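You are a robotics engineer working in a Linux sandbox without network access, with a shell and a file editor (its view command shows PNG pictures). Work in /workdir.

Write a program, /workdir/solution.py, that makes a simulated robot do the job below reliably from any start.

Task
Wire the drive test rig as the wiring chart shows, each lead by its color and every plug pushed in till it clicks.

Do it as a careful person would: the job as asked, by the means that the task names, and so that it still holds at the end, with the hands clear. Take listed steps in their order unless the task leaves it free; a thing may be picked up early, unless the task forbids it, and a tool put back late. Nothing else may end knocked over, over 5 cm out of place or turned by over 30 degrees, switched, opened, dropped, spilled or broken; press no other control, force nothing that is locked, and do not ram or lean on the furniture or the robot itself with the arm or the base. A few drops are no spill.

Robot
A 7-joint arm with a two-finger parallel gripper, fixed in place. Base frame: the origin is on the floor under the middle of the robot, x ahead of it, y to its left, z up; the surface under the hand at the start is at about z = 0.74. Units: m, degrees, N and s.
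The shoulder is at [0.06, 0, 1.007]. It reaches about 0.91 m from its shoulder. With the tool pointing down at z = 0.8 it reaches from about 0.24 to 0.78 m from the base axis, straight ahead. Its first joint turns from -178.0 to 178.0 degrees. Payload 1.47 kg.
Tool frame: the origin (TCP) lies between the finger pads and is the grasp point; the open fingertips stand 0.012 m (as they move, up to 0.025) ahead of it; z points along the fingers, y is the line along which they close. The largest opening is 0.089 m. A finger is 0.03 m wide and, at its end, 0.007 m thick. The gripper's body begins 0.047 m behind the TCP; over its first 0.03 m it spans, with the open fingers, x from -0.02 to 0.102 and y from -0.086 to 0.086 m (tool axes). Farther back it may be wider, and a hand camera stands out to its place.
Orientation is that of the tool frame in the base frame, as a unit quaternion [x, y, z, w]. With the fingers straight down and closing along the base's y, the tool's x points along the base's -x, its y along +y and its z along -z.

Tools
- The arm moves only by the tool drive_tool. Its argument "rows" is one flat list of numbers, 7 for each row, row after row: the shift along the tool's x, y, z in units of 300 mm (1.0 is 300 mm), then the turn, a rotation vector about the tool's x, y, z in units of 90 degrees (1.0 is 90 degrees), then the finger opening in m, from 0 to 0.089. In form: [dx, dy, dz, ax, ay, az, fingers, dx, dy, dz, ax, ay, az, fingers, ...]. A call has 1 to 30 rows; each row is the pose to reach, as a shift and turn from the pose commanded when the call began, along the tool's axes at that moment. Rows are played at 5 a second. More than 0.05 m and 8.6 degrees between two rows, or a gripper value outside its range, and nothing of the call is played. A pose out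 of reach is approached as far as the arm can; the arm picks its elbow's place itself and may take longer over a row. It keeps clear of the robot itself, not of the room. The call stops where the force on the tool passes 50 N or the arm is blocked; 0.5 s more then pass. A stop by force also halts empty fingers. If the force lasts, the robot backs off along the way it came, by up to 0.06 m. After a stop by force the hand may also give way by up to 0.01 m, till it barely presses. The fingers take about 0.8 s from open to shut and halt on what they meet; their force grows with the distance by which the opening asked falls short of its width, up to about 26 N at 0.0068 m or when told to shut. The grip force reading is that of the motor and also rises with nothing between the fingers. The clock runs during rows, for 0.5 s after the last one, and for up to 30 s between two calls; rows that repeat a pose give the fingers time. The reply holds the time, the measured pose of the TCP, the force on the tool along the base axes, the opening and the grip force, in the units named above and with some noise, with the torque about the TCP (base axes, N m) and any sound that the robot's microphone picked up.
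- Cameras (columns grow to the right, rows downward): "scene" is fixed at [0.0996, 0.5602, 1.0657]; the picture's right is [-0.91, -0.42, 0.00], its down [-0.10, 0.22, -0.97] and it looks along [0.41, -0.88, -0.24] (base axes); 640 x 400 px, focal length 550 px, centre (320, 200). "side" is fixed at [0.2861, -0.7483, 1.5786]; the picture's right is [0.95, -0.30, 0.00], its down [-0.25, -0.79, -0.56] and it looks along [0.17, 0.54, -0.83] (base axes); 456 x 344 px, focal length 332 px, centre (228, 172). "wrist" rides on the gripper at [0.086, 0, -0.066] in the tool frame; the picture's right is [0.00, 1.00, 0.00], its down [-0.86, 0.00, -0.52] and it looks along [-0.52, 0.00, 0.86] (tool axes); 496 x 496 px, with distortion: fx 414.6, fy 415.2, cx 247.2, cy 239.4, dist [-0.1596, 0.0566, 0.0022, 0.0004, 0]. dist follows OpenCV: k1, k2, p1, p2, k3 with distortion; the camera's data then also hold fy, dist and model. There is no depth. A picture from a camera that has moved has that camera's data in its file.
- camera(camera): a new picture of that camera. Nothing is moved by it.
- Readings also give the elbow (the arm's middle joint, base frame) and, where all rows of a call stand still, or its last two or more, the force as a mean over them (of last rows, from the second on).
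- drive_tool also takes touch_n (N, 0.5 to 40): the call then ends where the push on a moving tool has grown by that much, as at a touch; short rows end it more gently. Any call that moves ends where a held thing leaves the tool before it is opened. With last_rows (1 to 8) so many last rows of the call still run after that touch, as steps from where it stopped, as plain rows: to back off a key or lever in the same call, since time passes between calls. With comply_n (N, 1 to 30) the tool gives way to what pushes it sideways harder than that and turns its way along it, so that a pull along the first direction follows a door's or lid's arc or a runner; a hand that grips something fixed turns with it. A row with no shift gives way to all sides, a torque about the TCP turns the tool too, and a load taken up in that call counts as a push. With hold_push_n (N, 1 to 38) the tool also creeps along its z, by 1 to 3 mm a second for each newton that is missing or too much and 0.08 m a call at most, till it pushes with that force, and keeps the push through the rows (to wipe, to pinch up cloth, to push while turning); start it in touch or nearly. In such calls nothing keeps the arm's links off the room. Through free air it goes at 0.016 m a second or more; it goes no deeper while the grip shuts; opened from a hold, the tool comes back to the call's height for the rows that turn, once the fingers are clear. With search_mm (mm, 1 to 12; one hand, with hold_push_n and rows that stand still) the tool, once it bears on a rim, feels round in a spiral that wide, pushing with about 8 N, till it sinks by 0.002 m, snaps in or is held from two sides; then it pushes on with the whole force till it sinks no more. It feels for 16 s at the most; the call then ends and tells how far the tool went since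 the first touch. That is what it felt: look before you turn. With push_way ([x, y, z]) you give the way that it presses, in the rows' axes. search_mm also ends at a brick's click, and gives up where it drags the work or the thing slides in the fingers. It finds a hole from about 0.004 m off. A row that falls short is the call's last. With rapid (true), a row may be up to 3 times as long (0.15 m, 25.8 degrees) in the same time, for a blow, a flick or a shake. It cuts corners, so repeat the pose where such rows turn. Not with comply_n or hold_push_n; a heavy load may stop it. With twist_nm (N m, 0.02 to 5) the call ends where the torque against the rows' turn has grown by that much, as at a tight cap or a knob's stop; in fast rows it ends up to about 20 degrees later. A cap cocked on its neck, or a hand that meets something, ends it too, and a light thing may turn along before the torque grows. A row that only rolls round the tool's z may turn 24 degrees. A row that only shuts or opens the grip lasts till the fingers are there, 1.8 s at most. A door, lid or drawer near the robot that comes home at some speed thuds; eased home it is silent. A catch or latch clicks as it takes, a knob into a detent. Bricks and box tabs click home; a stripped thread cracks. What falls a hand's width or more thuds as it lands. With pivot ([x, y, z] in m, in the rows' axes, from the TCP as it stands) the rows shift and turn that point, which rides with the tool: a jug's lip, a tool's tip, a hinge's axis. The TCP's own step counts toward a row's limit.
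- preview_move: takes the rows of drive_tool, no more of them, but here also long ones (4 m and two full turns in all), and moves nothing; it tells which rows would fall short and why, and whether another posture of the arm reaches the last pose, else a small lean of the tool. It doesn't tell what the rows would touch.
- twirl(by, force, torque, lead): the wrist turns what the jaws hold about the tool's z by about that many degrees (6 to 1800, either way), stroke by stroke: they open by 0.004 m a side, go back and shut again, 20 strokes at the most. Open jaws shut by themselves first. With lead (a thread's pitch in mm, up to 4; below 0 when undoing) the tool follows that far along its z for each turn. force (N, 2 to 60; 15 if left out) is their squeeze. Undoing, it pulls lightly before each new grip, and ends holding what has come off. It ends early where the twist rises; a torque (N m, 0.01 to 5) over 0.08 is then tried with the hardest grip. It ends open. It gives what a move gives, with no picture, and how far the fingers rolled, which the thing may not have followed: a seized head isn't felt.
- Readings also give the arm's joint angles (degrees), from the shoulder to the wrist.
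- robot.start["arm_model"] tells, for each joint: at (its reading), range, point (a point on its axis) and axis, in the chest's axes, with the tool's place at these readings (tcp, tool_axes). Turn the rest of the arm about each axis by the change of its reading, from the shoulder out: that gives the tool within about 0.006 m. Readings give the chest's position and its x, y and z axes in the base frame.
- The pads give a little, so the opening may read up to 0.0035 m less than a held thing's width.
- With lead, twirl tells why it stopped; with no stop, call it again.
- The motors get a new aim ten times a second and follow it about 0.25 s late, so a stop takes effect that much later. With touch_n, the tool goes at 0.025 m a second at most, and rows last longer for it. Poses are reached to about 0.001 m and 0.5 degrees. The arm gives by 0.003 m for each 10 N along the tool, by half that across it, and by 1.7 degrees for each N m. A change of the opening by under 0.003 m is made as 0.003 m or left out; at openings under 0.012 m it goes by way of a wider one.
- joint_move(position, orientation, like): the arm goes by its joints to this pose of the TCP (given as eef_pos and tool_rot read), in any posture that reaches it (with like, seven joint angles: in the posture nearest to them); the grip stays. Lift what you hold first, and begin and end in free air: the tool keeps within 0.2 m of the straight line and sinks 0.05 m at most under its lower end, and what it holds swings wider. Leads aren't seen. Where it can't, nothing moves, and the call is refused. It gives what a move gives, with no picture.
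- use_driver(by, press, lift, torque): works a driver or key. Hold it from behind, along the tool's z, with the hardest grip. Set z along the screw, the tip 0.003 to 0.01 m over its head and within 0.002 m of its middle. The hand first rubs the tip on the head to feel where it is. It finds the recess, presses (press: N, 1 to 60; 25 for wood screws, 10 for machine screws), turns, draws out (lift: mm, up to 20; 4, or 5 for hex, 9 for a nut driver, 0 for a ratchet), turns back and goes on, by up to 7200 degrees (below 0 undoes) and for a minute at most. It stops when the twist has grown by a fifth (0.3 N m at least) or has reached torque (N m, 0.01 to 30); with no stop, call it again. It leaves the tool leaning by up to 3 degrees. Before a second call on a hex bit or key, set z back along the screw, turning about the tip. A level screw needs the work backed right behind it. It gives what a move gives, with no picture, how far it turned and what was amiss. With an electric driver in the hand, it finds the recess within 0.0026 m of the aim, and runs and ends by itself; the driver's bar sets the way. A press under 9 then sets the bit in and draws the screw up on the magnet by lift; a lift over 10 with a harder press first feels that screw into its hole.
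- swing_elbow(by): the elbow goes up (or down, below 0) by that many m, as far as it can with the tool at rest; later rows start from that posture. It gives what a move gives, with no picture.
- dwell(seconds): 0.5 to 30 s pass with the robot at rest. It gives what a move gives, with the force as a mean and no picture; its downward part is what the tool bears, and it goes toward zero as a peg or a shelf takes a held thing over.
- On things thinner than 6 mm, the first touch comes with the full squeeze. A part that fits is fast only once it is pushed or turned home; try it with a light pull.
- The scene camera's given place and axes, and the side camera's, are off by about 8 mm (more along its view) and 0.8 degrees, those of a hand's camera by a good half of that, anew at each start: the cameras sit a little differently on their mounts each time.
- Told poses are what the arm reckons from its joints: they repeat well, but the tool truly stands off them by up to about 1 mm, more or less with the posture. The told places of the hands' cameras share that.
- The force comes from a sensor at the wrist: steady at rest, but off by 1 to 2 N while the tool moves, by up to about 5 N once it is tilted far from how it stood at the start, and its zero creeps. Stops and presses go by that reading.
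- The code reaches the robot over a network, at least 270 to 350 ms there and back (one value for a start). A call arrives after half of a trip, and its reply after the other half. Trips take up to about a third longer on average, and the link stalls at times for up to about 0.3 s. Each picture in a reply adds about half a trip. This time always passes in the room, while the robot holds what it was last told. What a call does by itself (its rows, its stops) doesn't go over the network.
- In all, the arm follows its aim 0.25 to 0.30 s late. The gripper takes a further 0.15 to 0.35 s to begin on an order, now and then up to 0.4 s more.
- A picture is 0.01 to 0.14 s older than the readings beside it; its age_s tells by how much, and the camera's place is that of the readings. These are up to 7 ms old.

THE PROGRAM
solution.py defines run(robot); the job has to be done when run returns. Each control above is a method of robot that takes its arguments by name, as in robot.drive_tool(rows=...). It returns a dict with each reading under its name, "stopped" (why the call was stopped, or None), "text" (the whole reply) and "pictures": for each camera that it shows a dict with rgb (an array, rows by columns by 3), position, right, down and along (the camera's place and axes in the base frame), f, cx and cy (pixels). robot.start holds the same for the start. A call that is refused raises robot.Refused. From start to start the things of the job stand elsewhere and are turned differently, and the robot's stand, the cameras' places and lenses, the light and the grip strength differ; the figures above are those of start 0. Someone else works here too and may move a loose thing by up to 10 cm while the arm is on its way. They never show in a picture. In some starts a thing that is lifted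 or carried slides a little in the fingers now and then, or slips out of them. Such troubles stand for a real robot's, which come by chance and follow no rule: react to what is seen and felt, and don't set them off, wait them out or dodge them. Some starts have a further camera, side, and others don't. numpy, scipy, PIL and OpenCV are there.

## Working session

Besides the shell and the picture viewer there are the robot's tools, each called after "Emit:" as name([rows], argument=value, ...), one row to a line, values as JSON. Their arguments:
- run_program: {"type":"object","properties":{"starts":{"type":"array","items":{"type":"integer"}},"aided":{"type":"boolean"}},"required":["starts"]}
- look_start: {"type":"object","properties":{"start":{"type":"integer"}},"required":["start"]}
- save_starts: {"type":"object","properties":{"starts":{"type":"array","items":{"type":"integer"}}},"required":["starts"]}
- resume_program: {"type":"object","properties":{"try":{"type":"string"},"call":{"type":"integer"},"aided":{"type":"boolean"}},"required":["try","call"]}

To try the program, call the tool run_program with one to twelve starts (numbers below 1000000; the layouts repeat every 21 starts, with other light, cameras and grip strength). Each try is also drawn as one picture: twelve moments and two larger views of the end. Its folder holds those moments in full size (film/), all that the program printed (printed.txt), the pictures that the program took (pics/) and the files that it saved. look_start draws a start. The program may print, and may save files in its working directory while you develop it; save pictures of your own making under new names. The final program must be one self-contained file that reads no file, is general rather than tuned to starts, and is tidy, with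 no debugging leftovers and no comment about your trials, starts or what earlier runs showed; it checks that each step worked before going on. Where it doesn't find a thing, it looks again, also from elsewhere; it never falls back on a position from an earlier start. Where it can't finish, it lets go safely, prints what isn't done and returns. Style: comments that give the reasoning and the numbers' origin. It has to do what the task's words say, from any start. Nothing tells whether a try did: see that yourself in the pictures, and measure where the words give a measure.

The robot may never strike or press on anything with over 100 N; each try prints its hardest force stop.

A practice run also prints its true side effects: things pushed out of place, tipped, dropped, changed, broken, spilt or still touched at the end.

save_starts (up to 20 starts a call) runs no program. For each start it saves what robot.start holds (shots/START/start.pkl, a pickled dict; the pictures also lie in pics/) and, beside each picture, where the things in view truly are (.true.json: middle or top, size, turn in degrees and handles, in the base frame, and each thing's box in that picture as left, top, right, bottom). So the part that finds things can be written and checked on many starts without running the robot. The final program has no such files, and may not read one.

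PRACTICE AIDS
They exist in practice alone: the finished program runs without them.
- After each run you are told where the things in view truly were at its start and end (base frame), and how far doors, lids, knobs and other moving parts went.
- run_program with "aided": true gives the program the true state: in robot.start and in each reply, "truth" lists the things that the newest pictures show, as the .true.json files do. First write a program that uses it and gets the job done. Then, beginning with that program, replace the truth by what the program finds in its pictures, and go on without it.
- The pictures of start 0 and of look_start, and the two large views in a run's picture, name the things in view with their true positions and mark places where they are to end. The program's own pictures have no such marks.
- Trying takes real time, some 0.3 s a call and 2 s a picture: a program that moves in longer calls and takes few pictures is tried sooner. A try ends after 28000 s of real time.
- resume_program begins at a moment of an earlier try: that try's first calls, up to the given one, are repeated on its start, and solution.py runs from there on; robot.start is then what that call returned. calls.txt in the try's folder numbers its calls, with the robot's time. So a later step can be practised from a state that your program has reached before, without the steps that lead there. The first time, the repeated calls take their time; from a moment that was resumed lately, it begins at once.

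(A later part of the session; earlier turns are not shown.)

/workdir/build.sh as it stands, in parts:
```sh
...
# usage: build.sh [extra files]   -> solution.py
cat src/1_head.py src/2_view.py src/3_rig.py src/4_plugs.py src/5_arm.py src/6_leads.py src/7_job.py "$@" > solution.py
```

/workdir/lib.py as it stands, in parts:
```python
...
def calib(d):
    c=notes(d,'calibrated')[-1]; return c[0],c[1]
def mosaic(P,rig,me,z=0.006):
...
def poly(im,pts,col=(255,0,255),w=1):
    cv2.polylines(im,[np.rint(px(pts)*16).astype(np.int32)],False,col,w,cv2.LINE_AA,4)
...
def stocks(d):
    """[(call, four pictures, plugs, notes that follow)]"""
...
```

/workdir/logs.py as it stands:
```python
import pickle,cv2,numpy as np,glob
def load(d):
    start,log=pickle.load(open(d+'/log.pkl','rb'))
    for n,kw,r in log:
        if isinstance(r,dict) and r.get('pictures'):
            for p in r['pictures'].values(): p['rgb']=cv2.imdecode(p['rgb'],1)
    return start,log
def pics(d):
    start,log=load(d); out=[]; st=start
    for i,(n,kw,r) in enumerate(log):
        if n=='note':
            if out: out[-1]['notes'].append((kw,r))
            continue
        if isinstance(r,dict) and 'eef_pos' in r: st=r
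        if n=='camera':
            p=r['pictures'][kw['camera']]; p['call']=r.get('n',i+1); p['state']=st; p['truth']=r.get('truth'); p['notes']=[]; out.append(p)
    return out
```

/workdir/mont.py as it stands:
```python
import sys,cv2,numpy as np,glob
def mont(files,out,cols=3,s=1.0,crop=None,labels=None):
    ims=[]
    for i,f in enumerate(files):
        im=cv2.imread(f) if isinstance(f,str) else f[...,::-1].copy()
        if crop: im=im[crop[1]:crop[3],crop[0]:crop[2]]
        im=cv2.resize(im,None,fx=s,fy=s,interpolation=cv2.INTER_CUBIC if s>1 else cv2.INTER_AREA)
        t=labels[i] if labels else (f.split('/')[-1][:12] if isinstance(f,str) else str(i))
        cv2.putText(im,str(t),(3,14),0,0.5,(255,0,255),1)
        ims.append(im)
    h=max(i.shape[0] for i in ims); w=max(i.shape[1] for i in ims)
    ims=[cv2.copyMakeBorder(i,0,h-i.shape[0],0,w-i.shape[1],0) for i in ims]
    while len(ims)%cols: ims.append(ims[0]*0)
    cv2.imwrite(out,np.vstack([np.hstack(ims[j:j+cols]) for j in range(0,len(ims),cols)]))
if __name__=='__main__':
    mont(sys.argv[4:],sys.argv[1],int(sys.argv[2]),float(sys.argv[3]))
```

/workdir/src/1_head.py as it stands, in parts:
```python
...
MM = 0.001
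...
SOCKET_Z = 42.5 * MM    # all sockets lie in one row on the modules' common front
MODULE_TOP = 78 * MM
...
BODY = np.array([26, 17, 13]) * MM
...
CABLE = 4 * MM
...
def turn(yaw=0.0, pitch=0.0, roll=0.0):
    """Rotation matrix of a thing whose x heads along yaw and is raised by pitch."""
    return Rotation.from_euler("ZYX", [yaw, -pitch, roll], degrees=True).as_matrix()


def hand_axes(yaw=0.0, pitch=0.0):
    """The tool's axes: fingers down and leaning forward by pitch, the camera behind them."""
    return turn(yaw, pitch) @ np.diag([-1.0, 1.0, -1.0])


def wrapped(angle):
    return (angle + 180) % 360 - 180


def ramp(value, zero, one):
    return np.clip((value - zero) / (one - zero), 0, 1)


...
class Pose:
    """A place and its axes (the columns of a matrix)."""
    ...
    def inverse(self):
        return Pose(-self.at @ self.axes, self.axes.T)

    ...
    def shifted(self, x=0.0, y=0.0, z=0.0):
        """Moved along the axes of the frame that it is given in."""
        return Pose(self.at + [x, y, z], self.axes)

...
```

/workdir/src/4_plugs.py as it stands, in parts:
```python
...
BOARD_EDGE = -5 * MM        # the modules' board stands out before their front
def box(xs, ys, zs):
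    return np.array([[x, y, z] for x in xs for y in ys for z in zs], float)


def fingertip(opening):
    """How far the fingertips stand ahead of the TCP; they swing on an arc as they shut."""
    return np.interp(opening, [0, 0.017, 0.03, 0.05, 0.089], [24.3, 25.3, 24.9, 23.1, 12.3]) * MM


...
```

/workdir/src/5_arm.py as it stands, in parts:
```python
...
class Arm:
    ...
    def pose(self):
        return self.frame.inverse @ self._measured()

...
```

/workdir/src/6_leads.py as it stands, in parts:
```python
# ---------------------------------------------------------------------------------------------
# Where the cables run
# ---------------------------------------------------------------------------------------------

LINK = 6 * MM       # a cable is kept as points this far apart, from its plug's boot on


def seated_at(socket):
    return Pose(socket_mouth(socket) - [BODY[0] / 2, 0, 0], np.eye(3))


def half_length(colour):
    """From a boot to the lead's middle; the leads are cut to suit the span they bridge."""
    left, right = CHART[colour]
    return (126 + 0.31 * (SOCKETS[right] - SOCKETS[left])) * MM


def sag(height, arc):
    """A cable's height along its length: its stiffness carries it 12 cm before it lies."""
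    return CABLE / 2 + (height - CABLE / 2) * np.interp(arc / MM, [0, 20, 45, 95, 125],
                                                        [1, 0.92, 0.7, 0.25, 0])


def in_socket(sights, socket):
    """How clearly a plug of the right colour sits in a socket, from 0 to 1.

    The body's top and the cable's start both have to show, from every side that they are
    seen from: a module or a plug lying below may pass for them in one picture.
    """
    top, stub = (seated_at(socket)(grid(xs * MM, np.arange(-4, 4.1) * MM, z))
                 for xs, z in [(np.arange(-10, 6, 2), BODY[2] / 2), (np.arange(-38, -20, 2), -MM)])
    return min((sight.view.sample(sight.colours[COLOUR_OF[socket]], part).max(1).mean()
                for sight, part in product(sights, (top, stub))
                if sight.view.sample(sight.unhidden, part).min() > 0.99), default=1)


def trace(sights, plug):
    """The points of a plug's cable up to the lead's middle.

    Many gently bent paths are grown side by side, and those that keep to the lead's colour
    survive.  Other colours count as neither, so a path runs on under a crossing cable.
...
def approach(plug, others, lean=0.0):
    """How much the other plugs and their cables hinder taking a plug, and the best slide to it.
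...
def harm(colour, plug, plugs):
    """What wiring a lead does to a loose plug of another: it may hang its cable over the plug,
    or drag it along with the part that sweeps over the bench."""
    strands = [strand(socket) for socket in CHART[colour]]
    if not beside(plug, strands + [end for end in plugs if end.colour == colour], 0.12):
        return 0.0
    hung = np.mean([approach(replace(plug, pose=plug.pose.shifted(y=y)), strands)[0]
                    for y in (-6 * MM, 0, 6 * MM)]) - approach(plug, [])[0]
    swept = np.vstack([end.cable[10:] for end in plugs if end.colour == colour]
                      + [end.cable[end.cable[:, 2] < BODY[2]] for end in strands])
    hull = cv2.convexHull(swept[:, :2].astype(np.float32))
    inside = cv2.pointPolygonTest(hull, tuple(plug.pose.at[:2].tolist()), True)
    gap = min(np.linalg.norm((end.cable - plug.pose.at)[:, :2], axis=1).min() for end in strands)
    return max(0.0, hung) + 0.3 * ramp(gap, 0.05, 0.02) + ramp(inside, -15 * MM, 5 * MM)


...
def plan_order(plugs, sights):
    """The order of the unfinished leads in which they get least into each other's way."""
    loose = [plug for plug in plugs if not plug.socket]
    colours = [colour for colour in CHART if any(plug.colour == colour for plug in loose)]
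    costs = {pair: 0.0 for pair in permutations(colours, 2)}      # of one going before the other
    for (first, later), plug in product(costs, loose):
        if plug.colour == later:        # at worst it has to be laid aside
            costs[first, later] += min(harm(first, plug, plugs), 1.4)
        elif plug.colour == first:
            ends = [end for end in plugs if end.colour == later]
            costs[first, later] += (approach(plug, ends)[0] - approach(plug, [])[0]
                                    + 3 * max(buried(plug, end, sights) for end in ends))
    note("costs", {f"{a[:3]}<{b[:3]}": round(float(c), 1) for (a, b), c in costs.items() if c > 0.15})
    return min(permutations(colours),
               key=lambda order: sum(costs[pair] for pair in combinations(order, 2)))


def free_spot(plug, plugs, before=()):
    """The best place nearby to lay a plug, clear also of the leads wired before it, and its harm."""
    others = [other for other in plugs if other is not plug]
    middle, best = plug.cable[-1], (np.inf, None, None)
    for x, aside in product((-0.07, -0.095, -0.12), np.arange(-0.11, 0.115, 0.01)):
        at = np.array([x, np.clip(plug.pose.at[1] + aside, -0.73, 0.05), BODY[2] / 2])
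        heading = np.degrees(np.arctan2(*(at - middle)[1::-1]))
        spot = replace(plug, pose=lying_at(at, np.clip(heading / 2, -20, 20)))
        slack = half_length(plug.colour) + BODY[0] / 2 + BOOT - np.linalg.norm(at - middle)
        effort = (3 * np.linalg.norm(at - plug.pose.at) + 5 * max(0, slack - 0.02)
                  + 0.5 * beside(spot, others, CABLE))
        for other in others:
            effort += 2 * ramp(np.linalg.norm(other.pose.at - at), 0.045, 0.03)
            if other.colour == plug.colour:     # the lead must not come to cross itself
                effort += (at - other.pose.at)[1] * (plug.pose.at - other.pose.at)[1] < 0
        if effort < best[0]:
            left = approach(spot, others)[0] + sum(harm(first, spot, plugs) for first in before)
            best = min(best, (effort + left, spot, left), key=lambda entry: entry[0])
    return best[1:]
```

View /workdir/v/a.png

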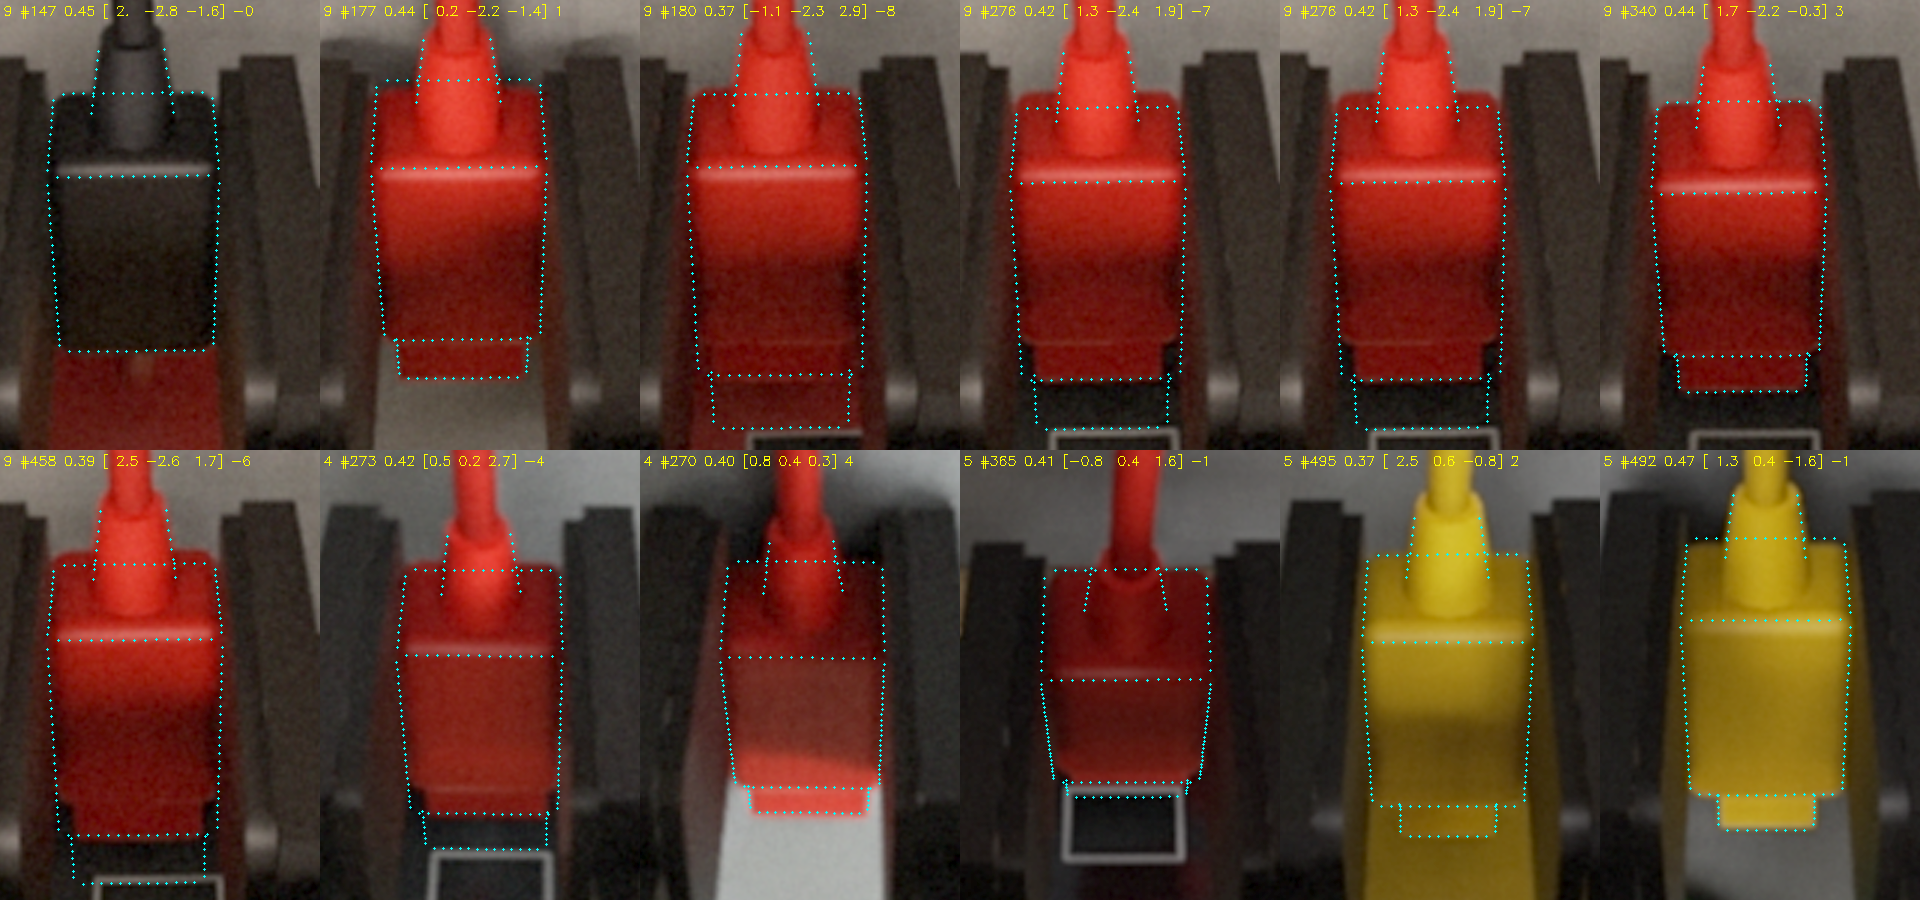

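```bash
cd /workdir && sed -n 256,268p runs/012_start9/log.txt | cut -c1-200; sed -n 176,184p runs/012_start9/calls.txt | cut -c1-150
cat > solution.py <<'EOF'
import numpy as np
def show(tag,r):
    print(tag, r['time_s'], r['eef_pos'], r.get('mean force', r['ft_force']), r['finger_gap'], r['stopped'], {k:v for k,v in r.items() if k not in ('mean force','stopped','text','time_s','eef_pos','tool_rot','ft_force','ft_torque','finger_gap','grasp_force','joint angles','elbow',"joints allow a turn about the tool's z of",'chest position','chest axes','truth','pictures')})
def run(robot):
    def mv(x,y,z,n=4,**k):
        rows=[]
        for i in range(1,n+1): rows+=[-x/300*i/n,y/300*i/n,-z/300*i/n,0,0,0,0.0]
        return robot.drive_tool(rows=rows,**k)
    show('go',mv(18,0,0))
    r=robot.drive_tool(rows=[0,0,0,0,0,0,0.0]*10,hold_push_n=25,search_mm=4,push_way=[-1,0,0])
    show('search',r); print(r['text'])
    show('rest',robot.dwell(seconds=0.5))
EOF
```

```text
      #179 drive t=329.9 p=[0.5109, 0.3277, 0.8045] F=[0.4, 0.53, -0.32] gap=0.0167 q=[-16, 50, 64, 104, -52, 61, -111]  
      #180 camera 
held red<[-46.8 -75.   45. ] y-0.2 p8.4 r0.1>0.00 0.3668654 [-0.0011 -0.0023  0.0029  0.     -8.4014  0.    ] <[-50.4 -72.6  62.9] y-0.2 p-0.3 r0.0> <[-4.5  0.  20.7] y0.0 p0.4 r-0.1>
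mouth [ 0.    0.35 -2.3 ]
SLID [-0.0011 -0.0023  0.0029  0.     -8.4014  0.    ]
      #181 drive t=332.6 p=[0.5327, 0.3302, 0.8025] F=[0.08, -0.09, -0.39] gap=0.0167 q=[-11, 57, 62, 90, -46, 71, -120]  
      #182 drive t=335.0 p=[0.5367, 0.331, 0.8019] F=[-6.13, -1.47, 0.63] gap=0.0167 q=[-10, 58, 62, 88, -46, 72, -120]  
push -7.000 [10.69 -0.72  0.41] [ 6.2   1.4  -1.02] None
      #183 drive t=336.7 p=[0.5369, 0.3311, 0.802] F=[-10.49, -2.67, 1.42] gap=0.0167 q=[-10, 58, 62, 88, -46, 72, -121]  
push -4.500 [10.49 -0.82  0.31] [10.56  2.62 -1.81] None
      #184 drive t=338.4 p=[0.537, 0.3313, 0.8021] F=[-13.89, -3.18, 2.22] gap=0.0167 q=[-9, 58, 62, 87, -46, 73, -121]  
push -2.000 [10.39 -1.02  0.21] [13.96  3.14 -2.61] None
      #185 drive t=340.3 p=[0.533, 0.3304, 0.803] F=[0.3, 0.4, -0.9] gap=0.0167 q=[-11, 57, 62, 90, -46, 71, -120]  
176 321.1 s drive_tool
177 321.4 s camera
178 328.6 s drive_tool
179 329.9 s drive_tool
180 330.3 s camera
181 332.6 s drive_tool
182 335.0 s drive_tool
183 336.7 s drive_tool
184 338.4 s drive_tool
```

Emit:
resume_program(try="012_start9", call=179)

```text
start 9: the program ran to its end; ended at 340 s after 3 calls; force stops 0; side effects: rig battery lead b is still touched; picture: runs/014_start9/film.png
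truly, at the start (base frame, m): red lead middle [0.383, 0.42, 0.743]; red plug middle [0.479, 0.432, 0.746], turned -97.0 degrees; red plug middle [0.473, 0.385, 0.746], turned -98.0 degrees; black lead middle [0.358, 0.269, 0.743]; black plug middle [0.445, 0.321, 0.746], turned -73.0 degrees; black plug middle [0.459, 0.275, 0.746], turned -73.0 degrees; orange lead middle [0.362, 0.15, 0.742]; orange plug middle [0.49, 0.188, 0.746], turned -83.0 degrees; orange plug middle [0.484, 0.147, 0.746], turned -79.0 degrees; white lead middle [0.407, 0.084, 0.743]; white plug middle [0.499, 0.082, 0.746], turned -108.0 degrees; white plug middle [0.494, 0.037, 0.746], turned -107.0 degrees; blue lead middle [0.332, -0.036, 0.743]; blue plug middle [0.445, -0.004, 0.746], turned -86.0 degrees; blue plug middle [0.449, -0.052, 0.746], turned -86.0 degrees; yellow lead middle [0.371, -0.125, 0.743]
truly, at the end (base frame, m): red lead middle [0.438, 0.341, 0.756]; red plug middle [0.488, 0.429, 0.746], turned -52.0 degrees; red plug middle [0.546, 0.331, 0.784], turned -90.0 degrees; black lead middle [0.452, 0.241, 0.763]; black plug middle [0.546, 0.291, 0.781], turned -90.0 degrees; black plug middle [0.547, 0.192, 0.782], turned -90.0 degrees; orange lead middle [0.44, 0.12, 0.761]; orange plug middle [0.547, 0.251, 0.782], turned -90.0 degrees; orange plug middle [0.547, -0.011, 0.782], turned -90.0 degrees; white lead middle [0.407, 0.084, 0.743]; white plug middle [0.499, 0.082, 0.746], turned -108.0 degrees; white plug middle [0.494, 0.037, 0.746], turned -107.0 degrees; blue lead middle [0.332, -0.036, 0.743]; blue plug middle [0.445, -0.004, 0.746], turned -86.0 degrees; blue plug middle [0.449, -0.052, 0.746], turned -86.0 degrees; yellow lead middle [0.371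, -0.125, 0.743]
go 331.7 [0.5284, 0.3278, 0.8045] [0.4, 0.1, -0.5] 0.0167 None {}
search 338.5 [0.544, 0.3315, 0.8063] [-8.81, -0.91, 0.01] 0.0167 stopped in row 10: it sank and bears again, or is held from two sides; the commanded pose is now the measured one {'the tool went since the first touch': [0.0105, 0.0034, 0.0021], 'heard': 'snap', 'stopped in row 10': 'it sank and bears again, or is held from two sides; the commanded pose is now the measured one'}
time_s: 338.5
eef_pos: [0.544, 0.3315, 0.8063]
tool_rot: [-0.001, 0.999, -0.002, -0.042]
ft_force: [-0.4, -0.3, -0.2]
mean force: [-8.81, -0.91, 0.01]
ft_torque: [-0.01, 0.04, 0.0]
finger_gap: 0.0167
grasp_force: 28.2
joint angles: [-10.5, 55.8, 61.1, 90.5, -47.9, 68.6, -119.1]
elbow: [0.321, -0.0019, 1.1508]
joints allow a turn about the tool's z of: [350.0, -60.0]
the tool went since the first touch: [0.0105, 0.0034, 0.0021]
chest position: [0.0001, -0.0, 1.0069]
chest axes: [[1.0, -0.0001, 0.0], [0.0001, 1.0, 0.0], [0.0, 0.0, 1.0]]
heard: snap
stopped in row 10: it sank and bears again, or is held from two sides; the commanded pose is now the measured one
rest 339.9 [0.544, 0.3315, 0.8062] [-0.58, -0.01, -0.4] 0.0167 None {}
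```

```bash
cd /workdir && cat > solution.py <<'EOF'
import numpy as np
from scipy.spatial.transform import Rotation as R
def show(tag,r):
    print(tag, r['time_s'], r['eef_pos'], (R.from_quat(r['tool_rot'])*R.from_quat([0,1,0,0]).inv()).as_rotvec(degrees=True).round(1), r.get('mean force'), r['ft_force'], r['finger_gap'], (r['stopped'] or '')[:100], r.get('the tool went since the first touch'), r.get('heard'))
def run(robot):
    st={'r':robot.start}
    def to(p,n=6):
        r=st['r']; A=R.from_quat(r['tool_rot']); d=A.inv().apply(np.array(p)-r['eef_pos'])/0.3; w=(A.inv()*R.from_quat([0,1,0,0])).as_rotvec(degrees=True)/90
        rows=[]
        for i in list(range(1,n+1))+[n]: rows+=[*(d*i/n),*(w*i/n),0.0]
        st['r']=robot.drive_tool(rows=[float(x) for x in rows]); return st['r']
    for dy,dz,s in ((0.012,0,4),(0,0.009,4),(0.0,-0.0075,4),(-0.006,0.004,7)):
        show('go',to([0.5284,0.3312+dy,0.8050+dz]))
        st['r']=r=robot.drive_tool(rows=[0,0,0,0,0,0,0.0]*10,hold_push_n=25,search_mm=s,push_way=[-1,0,0])
        show(f'search {dy} {dz}',r)
        if 'snap' in str(r.get('heard')): break
        show('back',to([0.525,*r['eef_pos'][1:]]))
    show('rest',robot.dwell(seconds=0.5))
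EOF
```

```text
(no output)
```

Emit:
resume_program(try="012_start9", call=179)

```text
start 9: the program ran to its end; ended at 392 s after 12 calls; force stops 0; side effects: rig battery lead b is still touched; picture: runs/015_start9/film.png
truly, at the start (base frame, m): red lead middle [0.383, 0.42, 0.743]; red plug middle [0.479, 0.432, 0.746], turned -97.0 degrees; red plug middle [0.473, 0.385, 0.746], turned -98.0 degrees; black lead middle [0.358, 0.269, 0.743]; black plug middle [0.445, 0.321, 0.746], turned -73.0 degrees; black plug middle [0.459, 0.275, 0.746], turned -73.0 degrees; orange lead middle [0.362, 0.15, 0.742]; orange plug middle [0.49, 0.188, 0.746], turned -83.0 degrees; orange plug middle [0.484, 0.147, 0.746], turned -79.0 degrees; white lead middle [0.407, 0.084, 0.743]; white plug middle [0.499, 0.082, 0.746], turned -108.0 degrees; white plug middle [0.494, 0.037, 0.746], turned -107.0 degrees; blue lead middle [0.332, -0.036, 0.743]; blue plug middle [0.445, -0.004, 0.746], turned -86.0 degrees; blue plug middle [0.449, -0.052, 0.746], turned -86.0 degrees; yellow lead middle [0.371, -0.125, 0.743]
truly, at the end (base frame, m): red lead middle [0.438, 0.342, 0.755]; red plug middle [0.489, 0.43, 0.746], turned -52.0 degrees; red plug middle [0.546, 0.331, 0.783], turned -90.0 degrees; black lead middle [0.452, 0.241, 0.763]; black plug middle [0.546, 0.291, 0.781], turned -90.0 degrees; black plug middle [0.547, 0.192, 0.782], turned -90.0 degrees; orange lead middle [0.44, 0.12, 0.761]; orange plug middle [0.547, 0.251, 0.782], turned -90.0 degrees; orange plug middle [0.547, -0.011, 0.782], turned -90.0 degrees; white lead middle [0.407, 0.084, 0.743]; white plug middle [0.499, 0.082, 0.746], turned -108.0 degrees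; white plug middle [0.494, 0.037, 0.746], turned -107.0 degrees; blue lead middle [0.332, -0.036, 0.743]; blue plug middle [0.445, -0.004, 0.746], turned -86.0 degrees; blue plug middle [0.449, -0.052, 0.746], turned -86.0 degrees; yellow lead middle [0.371, -0.125, 0.743]
go 332.3 [0.5277, 0.3429, 0.8053] [ 0.1 -0.3  0. ] None [0.0, 0.0, -0.6] 0.0167  None None
search 0.012 0 342.6 [0.5334, 0.3385, 0.7975] [1.9 0.5 0.3] [-7.29, 0.53, -0.15] [-7.4, -0.6, 0.0] 0.0167  [0.0002, -0.0061, -0.0075] None
back 344.8 [0.5297, 0.3365, 0.7983] [ 0.  -0.5 -0.1] None [0.1, -0.1, -0.7] 0.0167  None None
go 347.2 [0.5286, 0.331, 0.8142] [ 0.2  0.  -0.1] None [0.4, -0.2, -0.8] 0.0167  None None
search 0 0.009 357.8 [0.5336, 0.3238, 0.8136] [0.9 0.6 0.3] [-7.43, 0.25, 0.73] [-8.8, -1.5, 1.9] 0.0167  [0.0, -0.0081, 0.0002] None
back 360.1 [0.5301, 0.3229, 0.8133] [ 0.  -0.6 -0.5] None [0.5, 0.1, -0.8] 0.0167  None None
go 362.4 [0.5287, 0.3305, 0.7975] [ 0.1 -0.1  0. ] None [0.1, -0.3, -0.6] 0.0167  None None
search 0.0 -0.0075 374.2 [0.5335, 0.3398, 0.8031] [0.1 0.7 0.6] [-7.38, -0.13, -0.45] [-7.8, 1.9, -1.9] 0.0167  [0.0001, 0.0077, 0.0064] None
back 376.5 [0.531, 0.3373, 0.8049] [-0.3 -0.8 -0.2] None [0.2, 0.3, -0.7] 0.0167  None None
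go 378.8 [0.5282, 0.3253, 0.8089] [-0.1  0.1 -0.3] None [0.4, 0.1, -0.4] 0.0167  None None
search -0.006 0.004 390.9 [0.544, 0.3313, 0.8056] [-0.6  4.1  0.1] [-7.82, -0.41, -0.26] [-0.9, -0.8, -0.2] 0.0167 stopped in row 10: it sank and bears again, or is held from two sides; the commanded pose is now the [0.0104, 0.0052, -0.003] snap
rest 392.2 [0.544, 0.3313, 0.8056] [-0.6  4.1  0.1] [-0.98, -0.37, -0.4] [-1.0, -0.4, -0.5] 0.0167  None None
```

```bash
cd /workdir && cp -r src src_v2 && python3 - <<'EOF'
import re
s=open('src/6_leads.py').read()
a=s.index('# ---------------------------------------------------------------------------------------------\n# Room for the fingers')
b=s.index('# ---------------------------------------------------------------------------------------------\n# The order of work')
new='''# ---------------------------------------------------------------------------------------------
# Room for the fingers
# ---------------------------------------------------------------------------------------------

AJAR = 0.026        # 4.5 mm to each side of a plug, and clear of one in the next socket
NIP = 0.016         # 6 mm to each side of a cable
BLOCKED = 3.0       # hindrance at which the fingers do not go in

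# Ways to hold a plug: the hand's lean, the fingertips' height over the bench, and a cost for
# the smaller hold.  Leaning keeps the hand off the rig; high tips stay over a lying cable.
HOLDS = [(0, 2 * MM, 0.0), (0, 5 * MM, 0.1), (10, 2 * MM, 0.1), (10, 5 * MM, 0.25),
         (20, 2 * MM, 0.3), (30, 2 * MM, 0.7)]

# Where the fingers may come down before they slide to a plug, in mm along its axes: on it,
# beside it and just high enough to pass over it, or astride its nose or its cable.
SLIDES = np.array([(0, 0, 0)] + [(0, y, 12.5) for y in (12, -12, 24, -24, 36, -36, 48, -48)]
                  + [(x, 0, 0) for x in (15, -15, 30, -30)]) * MM


@dataclass(frozen=True, eq=False)
class Grab:
    """A way for the fingers to a plug or its cable."""
    tool: Pose                  # where they shut
    opening: float
    slide: np.ndarray           # from there to where they come down
    cost: float
    hold: tuple = None          # of a plug, one of HOLDS
    drag: np.ndarray = None     # of a cable, once it is pinched

    @property
    def stops(self):
        landing = self.tool.shifted(*self.slide)
        return [landing, landing.shifted(*-self.slide[:2]), self.tool]


def backed(tool, height):
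    """The tool drawn back along its fingers until the TCP is at least that high."""
    return tool.shifted(*tool.axes[:, 2] * max(0.0, height - tool.at[2]) / tool.axes[2, 2])


def fingers_at(pose, ahead, lean, clearance):
    """The tool's pose with the pads' front corners `ahead` of a pose, astride its x axis, and
    their rear corners `clearance` over the bench."""
    front, rear = box((-15 * MM, 15 * MM), (0,), (fingertip(BODY[1]),)) @ hand_axes(0, lean).T
    at = pose.at + turn(pose.yaw) @ [ahead - front[0], 0, 0]
    return Pose(np.r_[at[:2], clearance - rear[2]], hand_axes(pose.yaw, lean))


def beside(plug, others, reach):
    """Whether one of the others' cables passes within reach of a plug's body."""
    return any((abs(plug.pose.inverse(other.cable)[:, :2]) < BODY[:2] / 2 + reach).all(1).any()
               for other in others)


def intrusion(points, opening):
    """How deep points of the tool frame lie in or between the pads, and in the whole hand.

    Each part counts from its lower end upward, as the hand comes in along its fingers.  The
    sizes, in mm, were measured in pictures of the scene camera.
    """
    x, y, z = np.moveaxis(points, -1, 0) / MM
    up, inner = fingertip(opening) / MM - z, opening / MM / 2
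    linkage = np.interp(up, [38, 42, 52, 68], [inner + 13, inner + 17, inner + 19, 62])
    # Pads, their linkage, body and camera: middle along x, half depth, half width, lower end.
    depths = [np.minimum(np.minimum(depth - abs(x - middle), width - abs(y)), up - foot) * MM
              for middle, depth, width, foot in [(0, 15.5, inner + 6.5, 0), (0, 8, linkage, 6),
                                                 (2.5, 25, 50, 66), (85, 18, 16, 78)]]
    return depths[0], np.maximum.reduce(depths)


class Clutter:
    """What stands, lies and hangs round a plug."""

    def __init__(self, plug, plugs, reach=0.08):
        ys = plug.pose.at[1] + np.arange(-reach - 0.02, reach + 0.02, 4 * MM)
        front = [(BOARD_EDGE, 12 * MM), (0, SOCKET_Z), (0, 0.06), (0, MODULE_TOP),
                 (20 * MM, MODULE_TOP + 20 * MM)]
        outline = np.vstack([box(np.linspace(-13, 13, 5), (-8.5, 0, 8.5), (6.5,)),
                             box((-22, -18, 18, 22), (-4, 4), (3,))]) * MM
        firm, cables, leverage = [box((x,), ys, (z,)) for x, z in front], [np.ones((1, 3))], [[1]]
        for other in plugs:
            if other is plug or not beside(plug, [other], reach):
                continue
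            cable = other.cable + [0, 0, CABLE / 2]         # its upper side
            firm.append(other.pose(outline))
            if other.socket:
                # A light push on its first 12 mm is enough to lever a seated plug out.  And
                # wired after the loose plug came to lie here, the cable runs over that.
                firm.append(cable[:3])
                over = (abs(plug.pose.inverse(cable)[:, :2]) < BODY[:2] / 2 + CABLE).all(1)
                cable[over, 2] = np.maximum(cable[over, 2], BODY[2] + CABLE)
            cables.append(cable)
            arcs = np.arange(1, len(cable) + 1) * LINK
            leverage.append(arcs if other.socket else np.ones(len(cable)))
        self.firm, self.cables = np.vstack(firm), np.vstack(cables)
        self.leverage = np.concatenate(leverage)

    def hindrance(self, tool, opening, ways, shutting):
        """The cost of each of some ways of the hand: shifts from a pose, by way and stage.

        Firm things must not be touched.  A cable may be pushed aside, the farther from a seated
        plug the better; but one that is between the fingers as they shut would be carried off.
        """
        firm, cables = tool.inverse(self.firm), tool.inverse(self.cables)
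        firm = firm[np.linalg.norm(firm, axis=1) < 0.1 + np.linalg.norm(ways, axis=-1).max()]
        ahead = np.linalg.norm((ways[:, -1:] - ways)[..., :2], axis=-1, keepdims=True)
        shifts = (ways @ tool.axes)[:, :, None]
        touch = intrusion(firm - shifts, opening)[1].max((1, 2), initial=-1)
        between, depths = intrusion(cables - shifts, opening)
        shoved = depths.clip(0) + ahead * (between > 0)
        costs = (2 * BLOCKED * ramp(touch, -4 * MM, MM) + 5 * ahead[:, 0, 0]
                 + 2 * (shoved / self.leverage).max((1, 2)) ** 2)
        if shutting:
            caught = np.maximum(between[:, 0], np.where(shoved[:, :-1].any(1), -1, between[:, -1]))
            high = cables[:, 2] < fingertip(opening)
            costs += 2 * (high * ramp(caught, -6 * MM, 3 * MM)).max(1)
        return costs

    def grab(self, tool, opening, height):
        """The least hindered way to a pose, over a thing of that height."""
        slides = SLIDES @ turn(tool.yaw).T
        slides[:, 2] = slides[:, 2].clip(0, height)
        left = np.r_[np.linspace(1, 0, 7), 0][:, None]      # the last stage is the dip
        costs = self.hindrance(tool, opening, slides[:, None] * np.c_[left, left, np.arange(8) < 7],
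                               shutting=True)
        return Grab(tool, opening, slides[costs.argmin()], costs.min())

    def overhangs(self, point):
        """Whether a seated plug is in the way of lifting a point."""
        above = self.firm[(self.firm[:, 2] > 0.03) & (self.firm[:, 0] < BOARD_EDGE)]
        return (np.linalg.norm((above - point)[:, :2], axis=1) < 8 * MM).any()


def plug_grabs(plug, plugs, holds=HOLDS):
    """The ways to take a plug by its sides, the least hindered first.

    The pads stay 3 mm behind the body's front, so that it goes home before they meet the rig.
    """
    clutter, grabs = Clutter(plug, plugs), []
    trapped = BLOCKED * clutter.overhangs(plug.pose([BODY[0] / 2 + 4 * MM, 0, 0]))
    for hold in holds:
        lean, clearance, cost = hold
        grab = clutter.grab(fingers_at(plug.pose, BODY[0] / 2 - 3 * MM, lean, clearance), AJAR,
                            BODY[2] + 1.5 * MM - clearance)
        grabs.append(replace(grab, cost=grab.cost + cost + trapped, hold=hold))
    return sorted(grabs, key=lambda grab: grab.cost)


def hindrance(plug, plugs):
    """How much a plug is hindered, judged by an upright and a leaning hold."""
    return plug_grabs(plug, plugs, HOLDS[1::3])[0].cost


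def tug_grabs(plug, plugs):
    """The ways to pinch a plug's cable and drag it back from the rig, the best first.

    They are judged by the room for the fingers, and by that for taking the plug afterward,
    even if the springy lead should push it part of the way back.
    """
    others = [other for other in plugs if other is not plug]
    drags = box((-0.03, -0.05, -0.07), np.arange(-0.06, 0.065, 0.015), (0,))
    after = [np.mean([hindrance(replace(plug, pose=plug.pose.shifted(*drag * share)), others)
                      for share in ([1, 1, 0], [0.5, 0.8, 0])]) for drag in drags]
    ways = drags[:, None] * np.linspace(0, 1, 10)[:, None] + [0, 0, 2 * MM]
    clutter, grabs = Clutter(plug, others, reach=0.2), []
    for link, lean in product(range(2, 19, 2), (0, 12)):
        along = plug.cable[link - 2] - plug.cable[link + 2]
        yaw = wrapped(2 * np.degrees(np.arctan2(along[1], along[0]))) / 2   # either way round
        tool = fingers_at(Pose(plug.cable[link], turn(yaw)), 15 * MM, lean, MM)
        grab = clutter.grab(tool, NIP, 2 * CABLE)
        costs = clutter.hindrance(tool, CABLE, ways, shutting=False) + after
        if grab.cost < BLOCKED:     # the nearer the pinch, the better the plug follows
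            grabs += [replace(grab, cost=grab.cost + costs[i] + 0.03 * (link + lean), drag=drags[i])
                      for i in np.argsort(costs)[:3]]
    return sorted(grabs, key=lambda grab: grab.cost)


'''
s=s[:a]+new+s[b:]
s=s.replace('''np.mean([approach(replace(plug, pose=plug.pose.shifted(y=y)), strands)[0]
                    for y in (-6 * MM, 0, 6 * MM)]) - approach(plug, [])[0]''','''np.mean([hindrance(replace(plug, pose=plug.pose.shifted(y=y)), strands)
                    for y in (-6 * MM, 0, 6 * MM)]) - hindrance(plug, [])''')
s=s.replace("(approach(plug, ends)[0] - approach(plug, [])[0]","(hindrance(plug, ends) - hindrance(plug, [])")
s=s.replace("approach(spot, others)[0] +","hindrance(spot, others) +")
open('src/6_leads.py','w').write(s)
EOF
cat > t_grab.py <<'EOF'
# evaluates grabs on the stocks before 'no room' troubles
from lib import *
import sys,time
ims=[]
for d in sorted(glob.glob('runs/012*')):
    rig,me=calib(d); seen=[]
    for x in stocks(d):
        ks=[k for k,v in x['notes']]
        if 'connect' not in ks or 'TROUBLE' not in ks: continue
        tr=[v for k,v in x['notes'] if k=='TROUBLE'][0][0]
        if 'room' not in tr and 'way' not in tr: continue
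        c=[v for k,v in x['notes'] if k=='connect'][0]
        if c[0] in seen: continue
        seen.append(c[0]); plug=min(x['plugs'],key=lambda p:np.linalg.norm(p.pose.at-c[1].pose.at))
        t=time.time(); G=plug_grabs(plug,x['plugs']); t1=time.time(); T=tug_grabs(plug,x['plugs']); t2=time.time()
        print(d[5:],x['call'],c[0],(plug.pose.at[:2]/MM).round(),round(plug.pose.yaw),[(g.hold[0],round(g.hold[1]/MM),round(float(g.cost),1)) for g in G[:3]],(G[0].slide/MM).round(),'tug',[(round(float(g.cost),1),(g.drag[:2]/MM).round().tolist()) for g in T[:1]],'%.3f %.2f'%(t1-t,t2-t1))
        im=mosaic(x['pics'],rig,me,0.015)
        for g,col in ((G[0],(255,0,255)),(T[0],(0,255,255))):
            tip=fingertip(g.opening)
            for sd in (1,-1): poly(im,g.tool(box((-.015,.015),(sd*g.opening/2,sd*(g.opening/2+.0065)),(tip,))[[0,1,3,2,0]]),col)
            p0=g.tool([0,0,tip]); poly(im,np.array([p0+g.slide,p0]+([p0+g.drag] if g.drag is not None else [])),col)
        l=int(np.clip(130-plug.pose.at[1]/MM-130,0,im.shape[1]-260)); im=im[20:270,l:l+260].copy()
        cv2.putText(im,f"{d[14:]} {G[0].cost:.1f} {T[0].cost:.1f}",(3,240),0,0.5,(255,255,0),1); ims.append(cv2.resize(im,None,fx=1.5,fy=1.5))
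ims+=[0*ims[0]]*(-len(ims)%4)
cv2.imwrite('v/a.png',np.vstack([np.hstack(ims[i:i+4]) for i in range(0,len(ims),4)])[...,::-1])
EOF
python3 t_grab.py
```

```text
012_start0 192 POWER HUB 2 [ -59. -204.] 50 [(10, 5, 5.0), (30, 2, 5.9), (0, 2, 6.0)] [0. 0. 0.] tug [(0.3, [-30.0, 0.0])] 0.014 0.42
012_start0 328 CONTROLLER PWR [ -46. -166.] -20 [(30, 2, 1.0), (20, 2, 3.6), (10, 5, 4.9)] [0. 0. 0.] tug [(0.3, [-30.0, 15.0])] 0.013 0.41
012_start0 565 MOTOR DRIVER B [-142. -555.] 20 [(10, 2, 0.9), (10, 5, 1.0), (20, 2, 1.1)] [14.  5.  0.] tug [(0.5, [-50.0, 30.0])] 0.005 0.18
012_start1 329 POWER HUB IN [-34. -44.] -10 [(0, 2, 0.0), (0, 5, 0.1), (10, 2, 0.1)] [0. 0. 0.] tug [(0.3, [-30.0, 0.0])] 0.012 0.36
012_start1 509 MOTOR B IN [ -44. -719.] -40 [(10, 2, 0.1), (10, 5, 0.2), (20, 2, 0.3)] [0. 0. 0.] tug [(0.3, [-30.0, 0.0])] 0.010 0.31
012_start12 224 CONTROLLER DATA [ -24. -424.] -40 [(30, 2, 2.0), (0, 2, 6.0), (0, 5, 6.1)] [0. 0. 0.] tug [(0.5, [-30.0, 0.0])] 0.011 0.45
012_start3 272 CONTROLLER PWR [ -51. -176.] -20 [(30, 2, 3.0), (20, 2, 4.0), (0, 2, 6.7)] [0. 0. 0.] tug [(0.6, [-30.0, -45.0])] 0.013 0.41
012_start4 334 MOTOR DRIVER A [ -46. -491.] 30 [(0, 2, 0.0), (0, 5, 0.1), (10, 2, 0.1)] [0. 0. 0.] tug [(0.3, [-30.0, -15.0])] 0.013 0.43
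012_start5 74 CONTROLLER SENS [ -46. -255.] 30 [(0, 2, 0.0), (0, 5, 0.1), (10, 2, 0.1)] [0. 0. 0.] tug [(0.3, [-30.0, 0.0])] 0.012 0.43
012_start5 549 MOTOR DRIVER B [ -41. -622.] 10 [(30, 2, 1.0), (20, 2, 1.0), (10, 2, 5.0)] [0. 0. 0.] tug [(0.3, [-30.0, -15.0])] 0.012 0.37
012_start9 548 CONTROLLER SENS [ -29. -317.] 0 [(10, 5, 0.2), (20, 2, 0.3), (10, 2, 0.3)] [0. 0. 0.] tug [(0.3, [-30.0, 0.0])] 0.012 0.45
```

View /workdir/v/a.png

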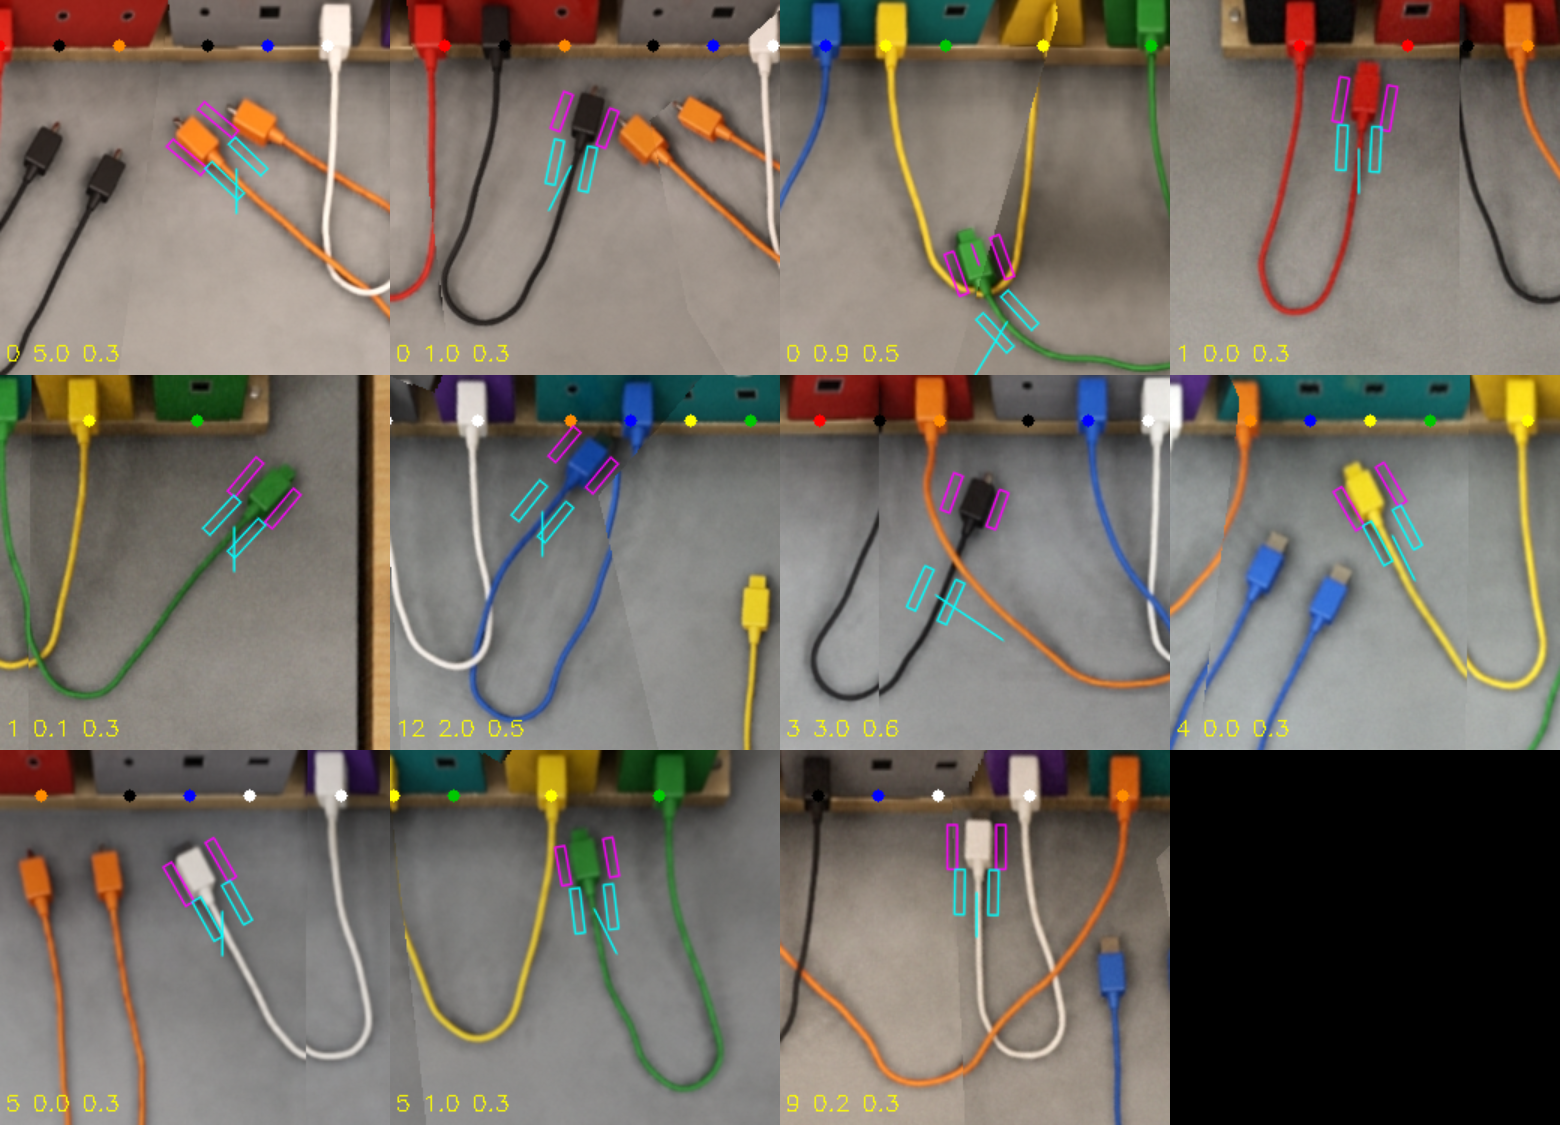

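```bash
cd /workdir && grep -E "#3(3[0-9]|4[0-3]|5[0-9]|6[0-9]) (drive|joint)" runs/012_start12/log.txt | sed -e 's/  */ /g' -e 's/F=\[[^]]*\]//' | cut -c1-120; for s in 0 1 3 4 5 8 9 12; do echo "== $s joint_moves $(grep -c ' joint ' runs/012_start$s/log.txt)"; grep -B2 -E "^take" runs/012_start$s/log.txt | grep drive | sed -E 's/.*q=\[([^]]*)\].*/\1/' | awk -F', ' '{k=$1"/"$2"/"$3"/"$7; if(k!=p) printf "%s  ", k; p=k} END{print ""}'; done
```

```text
 #331 drive t=588.3 p=[0.3544, 0.4029, 1.0461]  gap=0.0887 q=[-103, -10, 150, 92, 12, 86, -134] 
 #334 drive t=591.6 p=[0.3546, 0.1826, 1.0448]  gap=0.0884 q=[-109, 24, 145, 122, -7, 86, -140] 
 #337 drive t=594.7 p=[0.3572, -0.0208, 1.0455]  gap=0.0887 q=[-127, 41, 137, 127, -20, 93, -139] 
 #340 drive t=598.0 p=[0.3723, -0.2219, 1.0459]  gap=0.0887 q=[-134, 35, 116, 112, -25, 93, -138] 
 #343 drive t=611.1 p=[0.4431, 0.1547, 0.8241]  gap=0.0261 q=[-100, -6, 123, 140, 8, 38, -134] 
 #350 drive t=632.1 p=[0.4593, -0.002, 0.7785]  gap=0.0168 q=[-154, -9, 155, 143, 8, 29, -166] 
 #351 drive t=634.1 p=[0.4594, -0.0019, 0.7672]  gap=0.0168 q=[-150, -12, 151, 143, 12, 28, -169] stopped in row 4: the 
 #352 drive t=635.6 p=[0.4592, -0.0018, 0.7671]  gap=0.0261 q=[-150, -12, 151, 143, 13, 28, -169] 
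 #353 drive t=637.2 p=[0.4596, -0.0023, 0.824]  gap=0.0261 q=[-146, -1, 145, 142, 1, 37, -161] 
 #354 drive t=638.3 p=[0.4595, -0.0022, 0.824]  gap=0.0261 q=[-146, -1, 145, 142, 1, 37, -161] 
 #355 drive t=639.4 p=[0.4595, -0.0022, 0.824]  gap=0.0261 q=[-146, -1, 145, 142, 1, 37, -161] 
 #357 drive t=642.8 p=[0.3731, -0.221, 1.0456]  gap=0.0884 q=[-146, 24, 121, 113, -16, 89, -147] 
 #360 drive t=645.9 p=[0.3579, -0.0206, 1.0458]  gap=0.0884 q=[-138, 35, 144, 128, -14, 91, -145] 
 #363 drive t=649.3 p=[0.355, 0.1835, 1.0462]  gap=0.0884 q=[-114, 22, 148, 121, -5, 86, -142] 
 #366 drive t=652.7 p=[0.3543, 0.4029, 1.0471]  gap=0.0884 q=[-101, -11, 148, 92, 13, 86, -135] 
 #369 drive t=665.4 p=[0.4618, -0.0018, 0.8238]  gap=0.0261 q=[-120, -3, 120, 142, 4, 37, -153] 
== 0 joint_moves 3
100/-47/-94/-109  83/-63/-77/-125  78/-63/-80/-54  76/-86/-82/-138  -2/24/-34/163  4/9/-18/113  1/9/-15/114  0/9/-13/114  -2/10/-12/115  -2/9/-11/114  -3/9/-11/115  -36/7/36/-145  -82/40/79/-132  -84/54/85/-126  -85/68/90/-122  -84/77/94/-119  -21/25/-24/107  -14/16/-22/98  -23/46/-34/98  -15/38/-35/91  -31/50/-44/72  -8/45/-56/82  -10/40/-50/36  
== 1 joint_moves 1
-3/17/13/-156  -3/18/6/-126  -57/35/56/-173  -48/37/55/-165  -23/32/52/-143  -21/27/42/-125  -9/38/47/-109  -3/47/47/-167  21/56/33/-103  12/54/35/-122  13/54/33/-124  14/53/31/-124  15/52/29/-125  16/51/27/-126  10/29/-32/157  7/29/-22/137  -8/37/-25/121  -4/47/-36/175  -4/46/-36/174  -4/47/-36/174  
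== 3 joint_moves 1
-10/18/35/-115  -13/11/32/-124  -25/7/35/-156  -19/5/24/-123  3/36/42/-122  3/28/35/-131  13/33/39/-116  6/30/34/-109  7/30/33/-110  5/30/35/-109  29/53/35/-125  37/61/33/-156  23/-7/-22/-175  -28/2/17/-140  13/-12/-39/153  24/-14/-39/108  
== 4 joint_moves 4
-60/24/28/-148  -56/24/17/-129  -46/32/27/-146  -46/29/21/-154  -32/38/25/-106  -42/35/23/-117  -22/51/26/-110  -23/54/29/-167  -34/34/-28/146  -36/30/-20/133  -40/30/-16/135  -43/30/-12/136  -45/29/-10/138  -50/29/-4/140  -72/22/27/-141  -67/18/17/-120  -91/30/24/-174  -27/46/-58/174  
== 5 joint_moves 2
2/29/29/-130  -5/39/43/-159  1/36/35/-163  9/33/25/-168  16/31/17/-172  21/31/11/-174  19/11/-7/-169  -4/20/23/-174  26/43/19/-142  25/37/13/-148  31/51/20/-118  32/54/22/-167  48/53/16/-94  35/51/21/-90  -7/11/9/-156  -13/8/10/-132  -42/15/27/-169  23/22/-32/151  22/21/-31/152  20/21/-29/152  16/21/-25/153  14/20/-23/154  
== 8 joint_moves 4
36/43/12/-105  25/24/21/-120  17/26/24/-62  -2/25/27/-127  -5/20/24/-134  -2/28/39/-131  -4/22/34/-119  12/45/38/-93  32/65/40/-168  40/12/-34/148  -54/20/67/-168  -28/19/28/-151  67/-9/-74/-176  3/8/-7/-175  37/10/-32/129  29/15/-42/117  40/9/-42/121  
== 9 joint_moves 6
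60/14/-37/-176  63/13/-45/-162  -112/-16/146/-174  -23/41/70/-169  -8/48/64/-97  -23/62/79/-94  -6/80/90/-138  -6/91/101/-128  -6/95/104/-128  -7/95/104/-128  -71/100/104/-103  -63/75/93/-123  -60/93/101/-121  -59/99/104/-120  -59/98/104/-120  -59/99/104/-120  -91/98/104/-134  39/2/-36/142  -60/71/93/-145  9/13/-36/156  87/-14/-103/-170  30/15/-53/-175  -1/14/-31/130  2/10/-27/110  
== 12 joint_moves 5
-14/15/38/-126  -4/22/45/-85  -44/8/79/-45  -82/73/97/-141  -53/41/74/-140  -89/68/93/-110  -66/29/66/-116  -131/-21/128/-160  -132/-20/129/-159  -132/-20/128/-160  -133/-20/130/-159  -115/-22/141/-146  -100/-6/123/-134  -120/-3/120/-153  -117/-2/116/-154  -120/-2/119/-153  -120/-26/161/-176  2/43/55/-167  5/4/-31/151  4/6/-20/122  -14/13/-18/173  -147/-44/103/167  
```

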